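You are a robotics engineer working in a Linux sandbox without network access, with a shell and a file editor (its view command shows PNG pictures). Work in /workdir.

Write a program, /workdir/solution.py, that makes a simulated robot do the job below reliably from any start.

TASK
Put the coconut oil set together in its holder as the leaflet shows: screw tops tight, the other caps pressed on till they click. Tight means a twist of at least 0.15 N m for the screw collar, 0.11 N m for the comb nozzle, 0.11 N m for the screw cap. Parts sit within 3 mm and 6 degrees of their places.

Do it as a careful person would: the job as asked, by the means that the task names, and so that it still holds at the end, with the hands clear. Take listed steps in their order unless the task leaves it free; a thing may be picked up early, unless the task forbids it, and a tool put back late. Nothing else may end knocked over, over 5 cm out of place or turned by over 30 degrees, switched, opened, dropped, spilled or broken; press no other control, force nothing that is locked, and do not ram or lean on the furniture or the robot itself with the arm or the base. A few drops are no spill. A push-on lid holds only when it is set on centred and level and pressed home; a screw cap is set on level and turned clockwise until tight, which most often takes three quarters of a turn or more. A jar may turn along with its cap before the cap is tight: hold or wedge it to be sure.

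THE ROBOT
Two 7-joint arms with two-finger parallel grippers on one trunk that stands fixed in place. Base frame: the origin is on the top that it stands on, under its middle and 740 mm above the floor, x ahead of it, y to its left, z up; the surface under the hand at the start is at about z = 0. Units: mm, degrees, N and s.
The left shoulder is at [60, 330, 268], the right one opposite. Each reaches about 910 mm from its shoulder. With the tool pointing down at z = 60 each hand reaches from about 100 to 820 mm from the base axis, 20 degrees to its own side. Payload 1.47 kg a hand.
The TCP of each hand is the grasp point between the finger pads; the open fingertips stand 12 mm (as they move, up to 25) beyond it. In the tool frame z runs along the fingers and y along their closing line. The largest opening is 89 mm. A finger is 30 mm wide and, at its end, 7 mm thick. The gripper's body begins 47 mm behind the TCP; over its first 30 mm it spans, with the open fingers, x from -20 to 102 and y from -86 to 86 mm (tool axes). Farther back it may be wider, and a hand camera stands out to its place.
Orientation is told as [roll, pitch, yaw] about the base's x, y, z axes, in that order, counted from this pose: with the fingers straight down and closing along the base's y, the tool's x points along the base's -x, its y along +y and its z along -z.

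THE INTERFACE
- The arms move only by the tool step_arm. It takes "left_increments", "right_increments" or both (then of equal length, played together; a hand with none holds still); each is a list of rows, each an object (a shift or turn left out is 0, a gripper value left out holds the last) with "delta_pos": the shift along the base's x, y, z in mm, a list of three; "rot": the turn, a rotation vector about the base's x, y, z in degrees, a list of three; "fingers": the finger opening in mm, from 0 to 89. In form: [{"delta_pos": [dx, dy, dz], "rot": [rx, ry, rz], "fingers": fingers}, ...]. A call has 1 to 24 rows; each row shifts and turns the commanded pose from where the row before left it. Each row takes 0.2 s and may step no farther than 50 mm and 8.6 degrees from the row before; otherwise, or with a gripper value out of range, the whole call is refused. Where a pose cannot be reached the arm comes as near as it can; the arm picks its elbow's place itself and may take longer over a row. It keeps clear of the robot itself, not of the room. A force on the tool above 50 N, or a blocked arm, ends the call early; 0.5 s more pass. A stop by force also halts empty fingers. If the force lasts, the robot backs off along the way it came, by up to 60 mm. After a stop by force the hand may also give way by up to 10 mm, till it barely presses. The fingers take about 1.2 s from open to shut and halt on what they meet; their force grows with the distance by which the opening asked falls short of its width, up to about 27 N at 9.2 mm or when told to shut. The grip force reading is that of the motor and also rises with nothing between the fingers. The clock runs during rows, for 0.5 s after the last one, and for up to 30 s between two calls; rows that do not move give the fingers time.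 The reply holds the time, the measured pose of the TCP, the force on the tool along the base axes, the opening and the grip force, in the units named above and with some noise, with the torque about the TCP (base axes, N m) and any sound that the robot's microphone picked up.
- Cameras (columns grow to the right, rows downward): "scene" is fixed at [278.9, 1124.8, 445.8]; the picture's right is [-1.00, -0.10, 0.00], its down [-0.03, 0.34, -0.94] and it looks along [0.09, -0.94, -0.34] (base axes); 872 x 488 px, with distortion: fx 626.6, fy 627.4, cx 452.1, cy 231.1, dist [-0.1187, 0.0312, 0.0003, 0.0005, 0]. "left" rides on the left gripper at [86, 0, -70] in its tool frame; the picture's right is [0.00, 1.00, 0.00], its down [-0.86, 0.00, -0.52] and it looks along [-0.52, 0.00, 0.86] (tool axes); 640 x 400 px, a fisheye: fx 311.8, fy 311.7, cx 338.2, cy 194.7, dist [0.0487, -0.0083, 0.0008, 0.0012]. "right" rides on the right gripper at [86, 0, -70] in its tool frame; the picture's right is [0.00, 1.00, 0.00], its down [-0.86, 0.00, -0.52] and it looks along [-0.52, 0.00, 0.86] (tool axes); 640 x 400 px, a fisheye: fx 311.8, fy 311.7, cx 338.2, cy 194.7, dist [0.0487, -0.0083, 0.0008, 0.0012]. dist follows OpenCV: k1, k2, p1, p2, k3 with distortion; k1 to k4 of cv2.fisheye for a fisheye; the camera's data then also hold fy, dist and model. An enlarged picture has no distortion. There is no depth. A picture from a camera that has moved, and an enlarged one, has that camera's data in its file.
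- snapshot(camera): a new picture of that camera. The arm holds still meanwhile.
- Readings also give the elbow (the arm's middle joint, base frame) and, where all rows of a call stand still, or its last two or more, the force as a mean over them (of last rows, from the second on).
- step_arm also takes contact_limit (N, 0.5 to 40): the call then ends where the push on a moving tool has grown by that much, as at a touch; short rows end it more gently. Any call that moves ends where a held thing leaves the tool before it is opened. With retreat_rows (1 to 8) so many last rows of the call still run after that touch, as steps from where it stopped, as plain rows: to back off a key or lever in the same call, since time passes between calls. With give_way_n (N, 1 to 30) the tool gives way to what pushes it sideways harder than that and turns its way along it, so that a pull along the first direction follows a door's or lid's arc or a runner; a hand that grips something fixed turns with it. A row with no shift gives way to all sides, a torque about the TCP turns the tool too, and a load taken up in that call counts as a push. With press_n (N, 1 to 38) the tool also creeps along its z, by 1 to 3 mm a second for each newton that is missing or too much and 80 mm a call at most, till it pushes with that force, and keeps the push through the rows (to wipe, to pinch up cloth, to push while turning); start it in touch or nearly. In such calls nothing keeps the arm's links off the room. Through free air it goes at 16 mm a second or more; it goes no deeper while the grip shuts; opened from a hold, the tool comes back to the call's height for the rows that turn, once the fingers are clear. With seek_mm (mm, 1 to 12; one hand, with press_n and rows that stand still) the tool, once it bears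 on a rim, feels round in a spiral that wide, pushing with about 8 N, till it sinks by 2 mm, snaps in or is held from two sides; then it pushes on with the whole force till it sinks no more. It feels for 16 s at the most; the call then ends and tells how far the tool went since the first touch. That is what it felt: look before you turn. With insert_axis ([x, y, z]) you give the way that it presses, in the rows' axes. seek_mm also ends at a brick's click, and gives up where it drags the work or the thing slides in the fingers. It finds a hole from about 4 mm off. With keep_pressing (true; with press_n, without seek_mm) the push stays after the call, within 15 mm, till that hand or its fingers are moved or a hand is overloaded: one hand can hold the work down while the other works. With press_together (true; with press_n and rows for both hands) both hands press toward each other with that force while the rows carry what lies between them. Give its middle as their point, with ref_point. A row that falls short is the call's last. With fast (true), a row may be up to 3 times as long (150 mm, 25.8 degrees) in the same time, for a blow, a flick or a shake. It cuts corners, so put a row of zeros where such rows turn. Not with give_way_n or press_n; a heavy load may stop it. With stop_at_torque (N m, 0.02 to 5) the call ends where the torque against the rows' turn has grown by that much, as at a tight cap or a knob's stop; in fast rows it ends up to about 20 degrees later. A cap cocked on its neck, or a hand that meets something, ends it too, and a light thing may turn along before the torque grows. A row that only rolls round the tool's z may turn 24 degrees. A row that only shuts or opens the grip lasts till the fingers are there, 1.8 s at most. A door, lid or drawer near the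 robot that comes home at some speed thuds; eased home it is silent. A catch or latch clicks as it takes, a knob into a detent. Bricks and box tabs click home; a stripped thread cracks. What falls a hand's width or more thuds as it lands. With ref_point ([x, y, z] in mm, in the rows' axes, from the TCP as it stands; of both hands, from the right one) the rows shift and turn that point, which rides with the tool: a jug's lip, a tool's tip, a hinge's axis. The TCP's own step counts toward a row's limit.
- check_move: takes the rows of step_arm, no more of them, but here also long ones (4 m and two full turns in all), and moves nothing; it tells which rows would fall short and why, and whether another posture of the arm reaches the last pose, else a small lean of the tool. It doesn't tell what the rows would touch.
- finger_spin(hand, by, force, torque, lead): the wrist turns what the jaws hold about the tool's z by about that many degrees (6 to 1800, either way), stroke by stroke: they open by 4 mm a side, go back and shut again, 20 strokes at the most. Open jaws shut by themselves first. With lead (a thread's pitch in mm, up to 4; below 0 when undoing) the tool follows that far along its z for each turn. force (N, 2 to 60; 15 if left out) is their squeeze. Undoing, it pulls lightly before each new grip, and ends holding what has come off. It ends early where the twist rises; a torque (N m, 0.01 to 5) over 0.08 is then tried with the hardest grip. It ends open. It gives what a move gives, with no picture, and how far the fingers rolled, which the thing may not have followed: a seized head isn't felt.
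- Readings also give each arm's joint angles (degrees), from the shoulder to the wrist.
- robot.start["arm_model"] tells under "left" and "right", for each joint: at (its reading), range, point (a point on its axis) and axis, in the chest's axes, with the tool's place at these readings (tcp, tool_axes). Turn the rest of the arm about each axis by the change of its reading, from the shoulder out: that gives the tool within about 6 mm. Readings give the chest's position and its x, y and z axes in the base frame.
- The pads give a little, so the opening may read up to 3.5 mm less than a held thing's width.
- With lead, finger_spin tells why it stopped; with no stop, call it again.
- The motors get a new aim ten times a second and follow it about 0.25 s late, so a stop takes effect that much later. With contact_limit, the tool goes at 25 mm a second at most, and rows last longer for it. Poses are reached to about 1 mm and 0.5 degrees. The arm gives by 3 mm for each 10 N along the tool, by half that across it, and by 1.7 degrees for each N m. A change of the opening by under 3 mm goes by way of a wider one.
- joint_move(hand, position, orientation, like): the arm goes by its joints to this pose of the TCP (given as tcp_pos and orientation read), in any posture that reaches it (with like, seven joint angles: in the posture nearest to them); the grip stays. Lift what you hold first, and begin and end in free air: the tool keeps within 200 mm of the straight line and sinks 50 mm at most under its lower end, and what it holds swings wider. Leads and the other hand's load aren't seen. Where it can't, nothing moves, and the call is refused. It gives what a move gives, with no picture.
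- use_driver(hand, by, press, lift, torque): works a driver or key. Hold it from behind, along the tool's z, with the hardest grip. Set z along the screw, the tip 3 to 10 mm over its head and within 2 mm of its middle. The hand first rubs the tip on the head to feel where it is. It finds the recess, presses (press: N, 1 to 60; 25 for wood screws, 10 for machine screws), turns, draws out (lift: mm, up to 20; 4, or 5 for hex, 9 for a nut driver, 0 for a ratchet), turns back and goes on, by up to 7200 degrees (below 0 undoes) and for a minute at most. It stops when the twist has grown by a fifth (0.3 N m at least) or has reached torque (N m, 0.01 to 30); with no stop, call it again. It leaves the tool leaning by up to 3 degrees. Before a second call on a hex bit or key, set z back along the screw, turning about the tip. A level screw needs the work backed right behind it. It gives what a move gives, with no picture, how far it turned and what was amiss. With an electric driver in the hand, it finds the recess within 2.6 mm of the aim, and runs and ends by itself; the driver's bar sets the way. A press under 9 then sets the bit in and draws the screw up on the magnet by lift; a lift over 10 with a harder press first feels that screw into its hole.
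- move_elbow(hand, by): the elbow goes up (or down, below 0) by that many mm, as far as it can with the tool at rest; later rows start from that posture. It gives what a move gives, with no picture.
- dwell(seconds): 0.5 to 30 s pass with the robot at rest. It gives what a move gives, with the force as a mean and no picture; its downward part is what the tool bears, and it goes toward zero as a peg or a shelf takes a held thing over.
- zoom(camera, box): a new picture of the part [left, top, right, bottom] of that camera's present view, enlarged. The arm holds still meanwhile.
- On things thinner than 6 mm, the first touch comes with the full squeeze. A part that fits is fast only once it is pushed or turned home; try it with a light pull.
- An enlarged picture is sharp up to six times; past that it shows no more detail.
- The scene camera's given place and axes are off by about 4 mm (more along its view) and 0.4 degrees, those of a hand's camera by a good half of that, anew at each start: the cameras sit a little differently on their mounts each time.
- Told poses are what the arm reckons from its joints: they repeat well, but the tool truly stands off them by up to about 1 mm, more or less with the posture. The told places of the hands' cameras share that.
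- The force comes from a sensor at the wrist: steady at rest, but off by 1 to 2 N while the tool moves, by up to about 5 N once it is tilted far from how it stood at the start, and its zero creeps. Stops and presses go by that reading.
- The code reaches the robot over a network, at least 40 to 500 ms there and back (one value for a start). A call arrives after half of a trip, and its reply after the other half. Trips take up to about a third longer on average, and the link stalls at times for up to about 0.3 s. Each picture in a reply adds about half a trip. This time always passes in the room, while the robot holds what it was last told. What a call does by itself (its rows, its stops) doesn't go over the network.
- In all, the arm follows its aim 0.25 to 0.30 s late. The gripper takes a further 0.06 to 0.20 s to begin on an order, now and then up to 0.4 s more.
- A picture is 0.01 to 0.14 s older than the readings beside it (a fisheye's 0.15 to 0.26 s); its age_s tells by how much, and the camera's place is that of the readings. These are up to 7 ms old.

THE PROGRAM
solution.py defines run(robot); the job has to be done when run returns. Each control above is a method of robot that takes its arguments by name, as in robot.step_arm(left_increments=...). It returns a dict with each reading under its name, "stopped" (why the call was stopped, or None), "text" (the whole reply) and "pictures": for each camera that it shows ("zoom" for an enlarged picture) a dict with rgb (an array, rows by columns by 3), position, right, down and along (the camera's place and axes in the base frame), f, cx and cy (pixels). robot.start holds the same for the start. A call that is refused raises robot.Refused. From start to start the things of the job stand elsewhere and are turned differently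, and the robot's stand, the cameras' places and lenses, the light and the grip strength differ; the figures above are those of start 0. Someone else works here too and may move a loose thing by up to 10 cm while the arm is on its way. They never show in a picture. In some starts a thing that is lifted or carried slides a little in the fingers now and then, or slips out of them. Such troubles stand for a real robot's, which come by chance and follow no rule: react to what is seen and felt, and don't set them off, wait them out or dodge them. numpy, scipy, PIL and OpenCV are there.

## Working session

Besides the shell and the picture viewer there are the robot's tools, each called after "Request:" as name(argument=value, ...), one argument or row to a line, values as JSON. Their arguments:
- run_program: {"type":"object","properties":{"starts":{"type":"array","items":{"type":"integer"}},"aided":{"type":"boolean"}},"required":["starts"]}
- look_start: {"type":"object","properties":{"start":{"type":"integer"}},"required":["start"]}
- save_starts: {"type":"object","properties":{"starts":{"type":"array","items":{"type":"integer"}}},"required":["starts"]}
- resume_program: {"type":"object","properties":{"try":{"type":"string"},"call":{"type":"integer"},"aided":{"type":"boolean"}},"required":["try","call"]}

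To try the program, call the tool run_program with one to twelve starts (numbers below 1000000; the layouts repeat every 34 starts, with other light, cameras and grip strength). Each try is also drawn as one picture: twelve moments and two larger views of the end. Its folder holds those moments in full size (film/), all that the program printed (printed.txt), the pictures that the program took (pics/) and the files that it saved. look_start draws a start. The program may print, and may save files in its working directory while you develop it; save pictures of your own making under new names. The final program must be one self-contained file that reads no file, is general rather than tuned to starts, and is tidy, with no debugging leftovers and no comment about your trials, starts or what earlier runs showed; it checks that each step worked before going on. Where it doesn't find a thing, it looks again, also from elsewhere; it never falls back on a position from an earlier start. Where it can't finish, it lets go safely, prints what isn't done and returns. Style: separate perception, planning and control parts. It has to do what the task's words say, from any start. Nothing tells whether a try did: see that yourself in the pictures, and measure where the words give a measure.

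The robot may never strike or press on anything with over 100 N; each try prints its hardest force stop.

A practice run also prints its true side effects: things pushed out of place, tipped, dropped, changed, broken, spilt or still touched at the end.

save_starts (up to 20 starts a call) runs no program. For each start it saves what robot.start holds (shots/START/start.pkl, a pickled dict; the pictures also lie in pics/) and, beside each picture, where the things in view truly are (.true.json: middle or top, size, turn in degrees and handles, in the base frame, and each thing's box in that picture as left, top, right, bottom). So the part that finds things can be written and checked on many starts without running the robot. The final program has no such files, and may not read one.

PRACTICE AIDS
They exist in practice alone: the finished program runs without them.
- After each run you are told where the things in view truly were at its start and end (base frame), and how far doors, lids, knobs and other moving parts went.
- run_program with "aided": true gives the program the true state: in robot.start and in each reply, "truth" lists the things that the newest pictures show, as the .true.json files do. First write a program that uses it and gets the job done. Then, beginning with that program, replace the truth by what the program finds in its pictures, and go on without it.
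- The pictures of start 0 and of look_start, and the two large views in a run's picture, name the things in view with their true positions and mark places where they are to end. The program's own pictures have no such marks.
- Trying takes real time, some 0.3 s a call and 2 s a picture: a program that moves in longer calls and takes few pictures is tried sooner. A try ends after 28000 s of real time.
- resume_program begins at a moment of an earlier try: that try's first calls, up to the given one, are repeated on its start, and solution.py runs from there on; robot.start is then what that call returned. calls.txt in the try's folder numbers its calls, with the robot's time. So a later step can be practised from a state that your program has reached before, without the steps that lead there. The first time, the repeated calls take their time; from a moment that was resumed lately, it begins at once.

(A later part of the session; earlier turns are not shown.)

Request:
run_program(
  starts=[538,539,540,541,542,543,544,545,546,547],
)

```text
start 538: the program ran to its end; ended at 654 s after 340 calls; force stops 0; side effects: none; picture: runs/057_start538/film.png
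truly, at the start (base frame, mm): marble bottle holder middle [445.0, -180.0, 16.0], turned -8.0 degrees; brown square bottle middle [370.0, -19.0, 44.0], turned -38.0 degrees; white square bottle middle [327.0, -285.0, 49.0], turned -126.0 degrees; blue square bottle middle [122.0, -125.0, 36.0], turned -167.0 degrees; pump middle [526.0, -335.0, 50.0], turned -45.0 degrees; screw collar middle [595.0, -282.0, 10.0], turned -29.0 degrees; pump button middle [314.0, -387.0, 8.0], turned -79.0 degrees; pump hood middle [736.0, -443.0, 17.0], turned -125.0 degrees; comb nozzle middle [269.0, -37.0, 36.0], turned 163.0 degrees; tip cap middle [78.0, -40.0, 8.0], turned 154.0 degrees; roller ball insert middle [412.0, -400.0, 10.0], turned -48.0 degrees; screw cap middle [456.0, -543.0, 15.0], turned 18.0 degrees; leaflet middle [573.0, 5.0, 133.0], turned -46.0 degrees
truly, at the end (base frame, mm): marble bottle holder middle [445.0, -180.0, 16.0], turned -8.0 degrees; brown square bottle middle [364.0, -169.0, 52.0], turned -98.0 degrees; white square bottle middle [445.0, -180.0, 57.0], turned 171.0 degrees; blue square bottle middle [522.0, -191.0, 44.0], turned -99.0 degrees; screw collar middle [364.0, -169.0, 95.0], turned 52.0 degrees; pump hood middle [364.0, -169.0, 117.0], turned -77.0 degrees; comb nozzle middle [445.0, -184.0, 131.0], turned -90.0 degrees; tip cap middle [445.0, -180.0, 165.0], turned 138.0 degrees; screw cap middle [522.0, -191.0, 83.0], turned -153.0 degrees; leaflet middle [573.0, 5.0, 133.0], turned -46.0 degrees
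brown bottle: in place
white bottle: in place
blue bottle: in place
pump: in place
roller ball insert: clicked home
screw cap: tight with 0.18 N m
screw collar: tight with 0.32 N m
comb nozzle: tight with 0.17 N m
tip cap: it is not where it was
tip cap: clicked home
pump button: clicked home
pump hood: clicked home
The set is put together.

start 539: the program ran to its end; ended at 807 s after 453 calls; force stops 0; side effects: none; picture: runs/057_start539/film.png
truly, at the start (base frame, mm): marble bottle holder middle [385.0, 313.0, 16.0], turned -67.0 degrees; brown square bottle middle [499.0, 186.0, 44.0], turned 138.0 degrees; white square bottle middle [276.0, 223.0, 49.0], turned 45.0 degrees; blue square bottle middle [590.0, 239.0, 36.0], turned 123.0 degrees; pump middle [231.0, 40.0, 50.0], turned -135.0 degrees; screw collar middle [411.0, 74.0, 10.0], turned -47.0 degrees; pump button middle [95.0, 69.0, 8.0], turned -78.0 degrees; pump hood middle [273.0, 102.0, 17.0], turned -144.0 degrees; comb nozzle middle [771.0, 340.0, 36.0], turned 123.0 degrees; tip cap middle [534.0, 460.0, 8.0], turned -57.0 degrees; roller ball insert middle [312.0, 162.0, 10.0], turned 14.0 degrees; screw cap middle [54.0, 186.0, 15.0], turned -130.0 degrees; leaflet middle [536.0, -6.0, 133.0], turned -133.0 degrees
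truly, at the end (base frame, mm): marble bottle holder middle [385.0, 313.0, 16.0], turned -67.0 degrees; brown square bottle middle [353.0, 389.0, 52.0], turned -158.0 degrees; white square bottle middle [385.0, 313.0, 57.0], turned 22.0 degrees; blue square bottle middle [415.0, 241.0, 44.0], turned -68.0 degrees; pump middle [353.0, 388.0, 79.0], turned -48.0 degrees; screw collar middle [353.0, 389.0, 95.0], turned 63.0 degrees; pump button middle [353.0, 388.0, 122.0], turned 3.0 degrees; pump hood middle [353.0, 389.0, 117.0], turned -40.0 degrees; comb nozzle middle [388.0, 311.0, 131.0], turned -39.0 degrees; tip cap middle [385.0, 313.0, 165.0], turned -66.0 degrees; screw cap middle [415.0, 241.0, 83.0], turned 174.0 degrees; leaflet middle [536.0, -6.0, 133.0], turned -133.0 degrees
brown bottle: in place
white bottle: it slipped out of the fingers
white bottle: in place
blue bottle: in place
pump: it came down on a rim
pump: in place
roller ball insert: clicked home
screw cap: tight with 0.19 N m
screw collar: the fingers did not get it
screw collar: it slipped out of the fingers
screw collar: tight with 0.25 N m
comb nozzle: tight with 0.18 N m
tip cap: clicked home
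pump button: clicked home
pump hood: clicked home
The set is put together.

start 540: the program ran to its end; ended at 642 s after 383 calls; force stops 0; side effects: none; picture: runs/057_start540/film.png
truly, at the start (base frame, mm): marble bottle holder middle [337.0, 248.0, 16.0], turned -137.0 degrees; brown square bottle middle [257.0, 337.0, 44.0], turned -28.0 degrees; white square bottle middle [441.0, 127.0, 49.0], turned 31.0 degrees; blue square bottle middle [253.0, 427.0, 36.0], turned -146.0 degrees; pump middle [231.0, 40.0, 50.0], turned -135.0 degrees; screw collar middle [335.0, 111.0, 10.0], turned 120.0 degrees; pump button middle [170.0, 85.0, 8.0], turned -84.0 degrees; pump hood middle [207.0, 262.0, 17.0], turned -123.0 degrees; comb nozzle middle [526.0, 318.0, 36.0], turned -41.0 degrees; tip cap middle [402.0, 189.0, 8.0], turned -32.0 degrees; screw cap middle [223.0, 110.0, 15.0], turned -165.0 degrees; leaflet middle [540.0, 4.0, 133.0], turned -133.0 degrees
truly, at the end (base frame, mm): marble bottle holder middle [337.0, 248.0, 16.0], turned -137.0 degrees; brown square bottle middle [398.0, 303.0, 52.0], turned -47.0 degrees; white square bottle middle [337.0, 248.0, 57.0], turned 41.0 degrees; blue square bottle middle [280.0, 195.0, 44.0], turned 41.0 degrees; pump middle [398.0, 304.0, 79.0], turned -90.0 degrees; screw collar middle [398.0, 303.0, 95.0], turned -75.0 degrees; pump button middle [398.0, 304.0, 122.0], turned -26.0 degrees; pump hood middle [398.0, 303.0, 117.0], turned -120.0 degrees; comb nozzle middle [335.0, 251.0, 131.0], turned 123.0 degrees; tip cap middle [337.0, 248.0, 165.0], turned 47.0 degrees; roller ball insert middle [280.0, 195.0, 84.0], turned 1.0 degrees; screw cap middle [280.0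, 195.0, 83.0], turned -46.0 degrees
brown bottle: in place
white bottle: in place
blue bottle: in place
pump: in place
roller ball insert: clicked home
screw cap: tight with 0.20 N m
screw collar: tight with 0.31 N m
comb nozzle: tight with 0.18 N m
tip cap: clicked home
pump button: clicked home
pump hood: clicked home
The set is put together.

start 541: the program ran to its end; ended at 690 s after 399 calls; force stops 0; side effects: none; picture: runs/057_start541/film.png
truly, at the start (base frame, mm): marble bottle holder middle [357.0, -205.0, 16.0], turned -48.0 degrees; brown square bottle middle [199.0, -83.0, 44.0], turned 101.0 degrees; white square bottle middle [204.0, -185.0, 49.0], turned 133.0 degrees; blue square bottle middle [327.0, 73.0, 36.0], turned 158.0 degrees; pump middle [526.0, -335.0, 50.0], turned -45.0 degrees; screw collar middle [670.0, -476.0, 10.0], turned 22.0 degrees; pump button middle [468.0, -201.0, 8.0], turned -52.0 degrees; pump hood middle [217.0, -300.0, 17.0], turned -11.0 degrees; comb nozzle middle [375.0, -70.0, 36.0], turned 82.0 degrees; tip cap middle [92.0, -83.0, 8.0], turned -1.0 degrees; roller ball insert middle [369.0, -485.0, 10.0], turned -17.0 degrees; screw cap middle [470.0, -392.0, 15.0], turned -58.0 degrees; leaflet middle [582.0, -61.0, 133.0], turned -45.0 degrees
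truly, at the end (base frame, mm): marble bottle holder middle [357.0, -205.0, 16.0], turned -48.0 degrees; brown square bottle middle [302.0, -144.0, 52.0], turned 131.0 degrees; white square bottle middle [356.0, -205.0, 57.0], turned 131.0 degrees; blue square bottle middle [409.0, -264.0, 44.0], turned -50.0 degrees; pump middle [302.0, -145.0, 79.0], turned -12.0 degrees; screw collar middle [302.0, -144.0, 95.0], turned 171.0 degrees; pump button middle [302.0, -145.0, 122.0], turned -70.0 degrees; pump hood middle [302.0, -144.0, 117.0], turned 48.0 degrees; comb nozzle middle [353.0, -204.0, 131.0], turned 154.0 degrees; tip cap middle [356.0, -205.0, 165.0], turned -7.0 degrees; screw cap middle [409.0, -264.0, 83.0], turned 78.0 degrees; leaflet middle [582.0, -61.0, 133.0], turned -45.0 degrees
brown bottle: in place
white bottle: in place
blue bottle: in place
pump: in place
roller ball insert: clicked home
screw cap: tight with 0.20 N m
screw collar: it slipped out of the fingers
screw collar: it slipped out of the fingers
screw collar: tight with 0.25 N m
comb nozzle: tight with 0.17 N m
tip cap: clicked home
pump button: clicked home
pump hood: the left arm finds no way
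pump hood: the left arm finds no way
pump hood: the left arm finds no way
pump hood: clicked home
The set is put together.

start 542: the program ran to its end; ended at 748 s after 413 calls; force stops 0; side effects: none; picture: runs/057_start542/film.png
truly, at the start (base frame, mm): marble bottle holder middle [350.0, -299.0, 16.0], turned -122.0 degrees; brown square bottle middle [273.0, -214.0, 44.0], turned -82.0 degrees; white square bottle middle [85.0, -124.0, 49.0], turned -131.0 degrees; blue square bottle middle [86.0, 85.0, 36.0], turned -101.0 degrees; pump middle [526.0, -335.0, 50.0], turned -45.0 degrees; screw collar middle [691.0, -508.0, 10.0], turned 118.0 degrees; pump button middle [471.0, -180.0, 8.0], turned 52.0 degrees; pump hood middle [549.0, -641.0, 17.0], turned -144.0 degrees; comb nozzle middle [203.0, -181.0, 36.0], turned -12.0 degrees; tip cap middle [310.0, -154.0, 8.0], turned -55.0 degrees; roller ball insert middle [563.0, -283.0, 10.0], turned 15.0 degrees; screw cap middle [313.0, -95.0, 15.0], turned -30.0 degrees; leaflet middle [616.0, -112.0, 133.0], turned -44.0 degrees
truly, at the end (base frame, mm): marble bottle holder middle [350.0, -299.0, 16.0], turned -122.0 degrees; brown square bottle middle [394.0, -230.0, 52.0], turned -32.0 degrees; white square bottle middle [350.0, -299.0, 57.0], turned -123.0 degrees; blue square bottle middle [309.0, -365.0, 44.0], turned -123.0 degrees; pump middle [394.0, -230.0, 79.0], turned -67.0 degrees; screw collar middle [394.0, -230.0, 95.0], turned -79.0 degrees; pump button middle [394.0, -230.0, 122.0], turned 44.0 degrees; pump hood middle [394.0, -230.0, 117.0], turned -93.0 degrees; comb nozzle middle [351.0, -295.0, 131.0], turned 83.0 degrees; tip cap middle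 [350.0, -299.0, 165.0], turned -84.0 degrees; screw cap middle [309.0, -365.0, 83.0], turned 40.0 degrees; leaflet middle [616.0, -112.0, 133.0], turned -44.0 degrees
brown bottle: in place
white bottle: in place
blue bottle: in place
pump: in place
roller ball insert: clicked home
screw cap: tight with 0.20 N m
screw collar: tight with 0.24 N m
comb nozzle: tight with 0.18 N m
tip cap: clicked home
pump button: it came down on a rim
pump button: it is not where it was
pump button: clicked home
pump hood: clicked home
The set is put together.

start 543: the program ran to its end; ended at 681 s after 371 calls; force stops 0; side effects: none; picture: runs/057_start543/film.png
truly, at the start (base frame, mm): marble bottle holder middle [301.0, -252.0, 16.0], turned -159.0 degrees; brown square bottle middle [215.0, -35.0, 44.0], turned 75.0 degrees; white square bottle middle [58.0, 128.0, 49.0], turned 167.0 degrees; blue square bottle middle [70.0, -114.0, 36.0], turned -16.0 degrees; pump middle [526.0, -335.0, 50.0], turned -45.0 degrees; screw collar middle [637.0, -262.0, 10.0], turned -103.0 degrees; pump button middle [363.0, -387.0, 8.0], turned 108.0 degrees; pump hood middle [412.0, -416.0, 17.0], turned 137.0 degrees; comb nozzle middle [268.0, 32.0, 36.0], turned 135.0 degrees; tip cap middle [191.0, 44.0, 8.0], turned 165.0 degrees; roller ball insert middle [347.0, -427.0, 10.0], turned -75.0 degrees; screw cap middle [472.0, -427.0, 15.0], turned -18.0 degrees; leaflet middle [559.0, 15.0, 133.0], turned -47.0 degrees
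truly, at the end (base frame, mm): marble bottle holder middle [301.0, -252.0, 16.0], turned -159.0 degrees; brown square bottle middle [378.0, -223.0, 52.0], turned 20.0 degrees; white square bottle middle [301.0, -252.0, 57.0], turned -160.0 degrees; blue square bottle middle [229.0, -280.0, 44.0], turned 110.0 degrees; pump middle [377.0, -222.0, 79.0], turned -31.0 degrees; screw collar middle [378.0, -223.0, 95.0], turned 112.0 degrees; pump button middle [377.0, -222.0, 122.0], turned 159.0 degrees; pump hood middle [378.0, -223.0, 117.0], turned 174.0 degrees; comb nozzle middle [300.0, -256.0, 131.0], turned -106.0 degrees; tip cap middle [301.0, -252.0, 165.0], turned 160.0 degrees; roller ball insert middle [229.0, -280.0, 84.0], turned -71.0 degrees; screw cap middle [229.0, -280.0, 83.0], turned 151.0 degrees; leaflet middle [559.0, 15.0, 133.0], turned -47.0 degrees
brown bottle: in place
white bottle: in place
blue bottle: in place
pump: in place
roller ball insert: clicked home
screw cap: tight with 0.17 N m
screw collar: tight with 0.35 N m
comb nozzle: tight with 0.17 N m
tip cap: clicked home
pump button: clicked home
pump hood: clicked home
The set is put together.

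start 544: the program ran to its end; ended at 607 s after 366 calls; force stops 0; side effects: none; picture: runs/057_start544/film.png
truly, at the start (base frame, mm): marble bottle holder middle [350.0, 353.0, 16.0], turned -78.0 degrees; brown square bottle middle [632.0, 436.0, 44.0], turned -8.0 degrees; white square bottle middle [549.0, 400.0, 49.0], turned -24.0 degrees; blue square bottle middle [715.0, 381.0, 36.0], turned -52.0 degrees; pump middle [231.0, 40.0, 50.0], turned -135.0 degrees; screw collar middle [479.0, 229.0, 10.0], turned 60.0 degrees; pump button middle [82.0, -117.0, 8.0], turned -97.0 degrees; pump hood middle [174.0, -106.0, 17.0], turned -167.0 degrees; comb nozzle middle [239.0, 120.0, 36.0], turned -149.0 degrees; tip cap middle [523.0, 298.0, 8.0], turned 78.0 degrees; roller ball insert middle [456.0, 84.0, 10.0], turned -85.0 degrees; screw cap middle [328.0, 186.0, 15.0], turned 116.0 degrees; leaflet middle [528.0, -46.0, 133.0], turned -132.0 degrees
truly, at the end (base frame, mm): marble bottle holder middle [350.0, 353.0, 16.0], turned -78.0 degrees; brown square bottle middle [334.0, 433.0, 52.0], turned 11.0 degrees; white square bottle middle [351.0, 353.0, 57.0], turned -79.0 degrees; blue square bottle middle [366.0, 276.0, 44.0], turned -170.0 degrees; pump middle [333.0, 434.0, 79.0], turned -58.0 degrees; screw collar middle [334.0, 433.0, 95.0], turned -136.0 degrees; pump button middle [333.0, 434.0, 122.0], turned 4.0 degrees; pump hood middle [334.0, 433.0, 117.0], turned -139.0 degrees; comb nozzle middle [348.0, 356.0, 131.0], turned 129.0 degrees; tip cap middle [351.0, 353.0, 165.0], turned 79.0 degrees; roller ball insert middle [366.0, 276.0, 84.0], turned -165.0 degrees; screw cap middle [366.0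, 276.0, 83.0], turned -9.0 degrees
brown bottle: in place
white bottle: in place
blue bottle: in place
pump: in place
roller ball insert: it is not where it was
roller ball insert: clicked home
screw cap: tight with 0.21 N m
screw collar: tight with 0.32 N m
comb nozzle: its comb is in the way of the fingers
comb nozzle: tight with 0.18 N m
tip cap: clicked home
pump button: clicked home
pump hood: clicked home
The set is put together.

start 545: the program ran to its end; ended at 679 s after 340 calls; force stops 0; side effects: none; picture: runs/057_start545/film.png
truly, at the start (base frame, mm): marble bottle holder middle [332.0, 265.0, 16.0], turned -132.0 degrees; brown square bottle middle [239.0, 327.0, 44.0], turned -131.0 degrees; white square bottle middle [438.0, 474.0, 49.0], turned -132.0 degrees; blue square bottle middle [435.0, 210.0, 36.0], turned 42.0 degrees; pump middle [231.0, 40.0, 50.0], turned -135.0 degrees; screw collar middle [339.0, -52.0, 10.0], turned -80.0 degrees; pump button middle [363.0, 52.0, 8.0], turned 126.0 degrees; pump hood middle [53.0, 138.0, 17.0], turned -73.0 degrees; comb nozzle middle [572.0, 382.0, 36.0], turned 86.0 degrees; tip cap middle [375.0, 153.0, 8.0], turned 160.0 degrees; roller ball insert middle [175.0, 181.0, 10.0], turned 73.0 degrees; screw cap middle [328.0, 112.0, 15.0], turned -77.0 degrees; leaflet middle [645.0, 92.0, 133.0], turned -135.0 degrees
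truly, at the end (base frame, mm): marble bottle holder middle [332.0, 265.0, 16.0], turned -132.0 degrees; brown square bottle middle [386.0, 326.0, 52.0], turned -132.0 degrees; white square bottle middle [332.0, 265.0, 57.0], turned -132.0 degrees; blue square bottle middle [280.0, 207.0, 44.0], turned 47.0 degrees; pump middle [386.0, 326.0, 79.0], turned -82.0 degrees; screw collar middle [386.0, 326.0, 95.0], turned 107.0 degrees; pump button middle [386.0, 326.0, 122.0], turned -155.0 degrees; pump hood middle [386.0, 326.0, 117.0], turned -70.0 degrees; comb nozzle middle [330.0, 268.0, 131.0], turned 119.0 degrees; tip cap middle [332.0, 265.0, 165.0], turned 171.0 degrees; roller ball insert middle [280.0, 207.0, 84.0], turned 90.0 degrees; screw cap middle [280.0, 207.0, 83.0], turned 90.0 degrees
brown bottle: in place
white bottle: in place
blue bottle: in place
pump: in place
roller ball insert: clicked home
screw cap: tight with 0.19 N m
screw collar: tight with 0.27 N m
comb nozzle: tight with 0.19 N m
tip cap: clicked home
pump button: clicked home
pump hood: clicked home
The set is put together.

start 546: the program ran to its end; ended at 573 s after 324 calls; force stops 0; side effects: none; picture: runs/057_start546/film.png
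truly, at the start (base frame, mm): marble bottle holder middle [230.0, -153.0, 16.0], turned -45.0 degrees; brown square bottle middle [201.0, 73.0, 44.0], turned -30.0 degrees; white square bottle middle [132.0, -10.0, 49.0], turned 105.0 degrees; blue square bottle middle [270.0, -18.0, 36.0], turned -52.0 degrees; pump middle [455.0, -264.0, 50.0], turned -45.0 degrees; screw collar middle [455.0, -166.0, 10.0], turned 55.0 degrees; pump button middle [343.0, -310.0, 8.0], turned -158.0 degrees; pump hood middle [347.0, -145.0, 17.0], turned -71.0 degrees; comb nozzle middle [349.0, -74.0, 36.0], turned 120.0 degrees; tip cap middle [235.0, -286.0, 8.0], turned -179.0 degrees; roller ball insert middle [401.0, -188.0, 10.0], turned -105.0 degrees; screw cap middle [401.0, -471.0, 15.0], turned 75.0 degrees; leaflet middle [538.0, -3.0, 133.0], turned -50.0 degrees
truly, at the end (base frame, mm): marble bottle holder middle [230.0, -153.0, 16.0], turned -45.0 degrees; brown square bottle middle [172.0, -95.0, 52.0], turned -46.0 degrees; white square bottle middle [230.0, -153.0, 57.0], turned -136.0 degrees; blue square bottle middle [285.0, -208.0, 44.0], turned -46.0 degrees; screw collar middle [172.0, -95.0, 95.0], turned 151.0 degrees; pump button middle [172.0, -96.0, 122.0], turned -83.0 degrees; pump hood middle [172.0, -95.0, 117.0], turned -43.0 degrees; comb nozzle middle [229.0, -156.0, 131.0], turned -106.0 degrees; tip cap middle [230.0, -153.0, 165.0], turned 111.0 degrees; screw cap middle [285.0, -208.0, 83.0], turned -87.0 degrees
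brown bottle: in place
white bottle: in place
blue bottle: in place
pump: in place
roller ball insert: clicked home
screw cap: tight with 0.19 N m
screw collar: tight with 0.33 N m
comb nozzle: tight with 0.19 N m
tip cap: it is not where it was
tip cap: clicked home
pump button: clicked home
pump hood: clicked home
The set is put together.

start 547: the program ran to its end; ended at 588 s after 342 calls; force stops 0; side effects: none; picture: runs/057_start547/film.png
truly, at the start (base frame, mm): marble bottle holder middle [396.0, 195.0, 16.0], turned 44.0 degrees; brown square bottle middle [521.0, 395.0, 44.0], turned 59.0 degrees; white square bottle middle [760.0, 304.0, 49.0], turned 124.0 degrees; blue square bottle middle [617.0, 332.0, 36.0], turned -79.0 degrees; pump middle [231.0, 40.0, 50.0], turned -135.0 degrees; screw collar middle [134.0, 90.0, 10.0], turned 107.0 degrees; pump hood middle [252.0, 219.0, 17.0], turned 84.0 degrees; comb nozzle middle [328.0, 442.0, 36.0], turned -58.0 degrees; tip cap middle [524.0, 183.0, 8.0], turned 56.0 degrees; roller ball insert middle [380.0, 58.0, 10.0], turned -105.0 degrees; screw cap middle [109.0, 24.0, 15.0], turned 73.0 degrees; leaflet middle [556.0, -8.0, 133.0], turned -137.0 degrees
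truly, at the end (base frame, mm): marble bottle holder middle [396.0, 195.0, 16.0], turned 44.0 degrees; brown square bottle middle [337.0, 138.0, 52.0], turned 43.0 degrees; white square bottle middle [396.0, 195.0, 57.0], turned 133.0 degrees; blue square bottle middle [452.0, 249.0, 44.0], turned -48.0 degrees; pump middle [337.0, 138.0, 79.0], turned -114.0 degrees; screw collar middle [337.0, 138.0, 95.0], turned -163.0 degrees; pump button middle [337.0, 138.0, 122.0], turned 98.0 degrees; pump hood middle [337.0, 138.0, 117.0], turned 65.0 degrees; comb nozzle middle [398.0, 192.0, 131.0], turned -49.0 degrees; tip cap middle [396.0, 195.0, 165.0], turned 43.0 degrees; roller ball insert middle [452.0, 249.0, 84.0], turned 162.0 degrees; screw cap middle [452.0, 249.0, 83.0], turned -22.0 degrees
brown bottle: in place
white bottle: in place
blue bottle: in place
pump: in place
roller ball insert: clicked home
screw cap: tight with 0.19 N m
screw collar: tight with 0.28 N m
comb nozzle: tight with 0.19 N m
tip cap: clicked home
pump button: clicked home
pump hood: clicked home
The set is put together.
```

```bash
cd /workdir; md5sum solution.py runs/05[567]_start*/solution.py | awk '{print $1}' | sort | uniq -c; grep -n "open(\|truth\|pickle\|imwrite\|imread\|np.load\|log(" solution.py | grep -v "np.log(" | head; grep -n -i "#.*\(start [0-9]\|trial\|run [0-9]\|layout\)" solution.py | head; echo slips: $(grep -l "slipped out" runs/05[567]_start*/printed.txt | wc -l) tries, $(cat runs/05[567]_start*/printed.txt | grep -c "slipped out") times; cat runs/05[567]_start*/printed.txt | grep -v "in place\|clicked home\|tight with\|put together" | sed 's/.*: //' | sort | uniq -c; for p in "screw cap" "screw collar" "comb nozzle"; do echo $p $(cat runs/05[567]_start*/printed.txt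 | grep "$p: tight" | awk '{print $(NF-2)}' | sort -n | sed -n '1p;$p'); done; cat runs/05[567]_start*/printed.txt | grep -c "clicked home"
```

```text
     34 a37c8b05d62faf0fed7d7a6e1000fd07
1878:        return self._into_the_open(name, first_good(picks))
1893:        return self._into_the_open(name, first_good(picks))
1895:    def _into_the_open(self, name, pick):
slips: 6 tries, 10 times
      2 it came down on a rim
      1 it does not get tight
      2 it has slid in the fingers
     11 it is not where it was
     10 it slipped out of the fingers
      1 its comb is in the way of the fingers
      1 the fingers did not get it
      3 the left arm finds no way
      5 the right hand fell short of its aim
      4 the wrist has no room to turn it
screw cap 0.17 0.21
screw collar 0.24 0.41
comb nozzle 0.17 0.20
132
```

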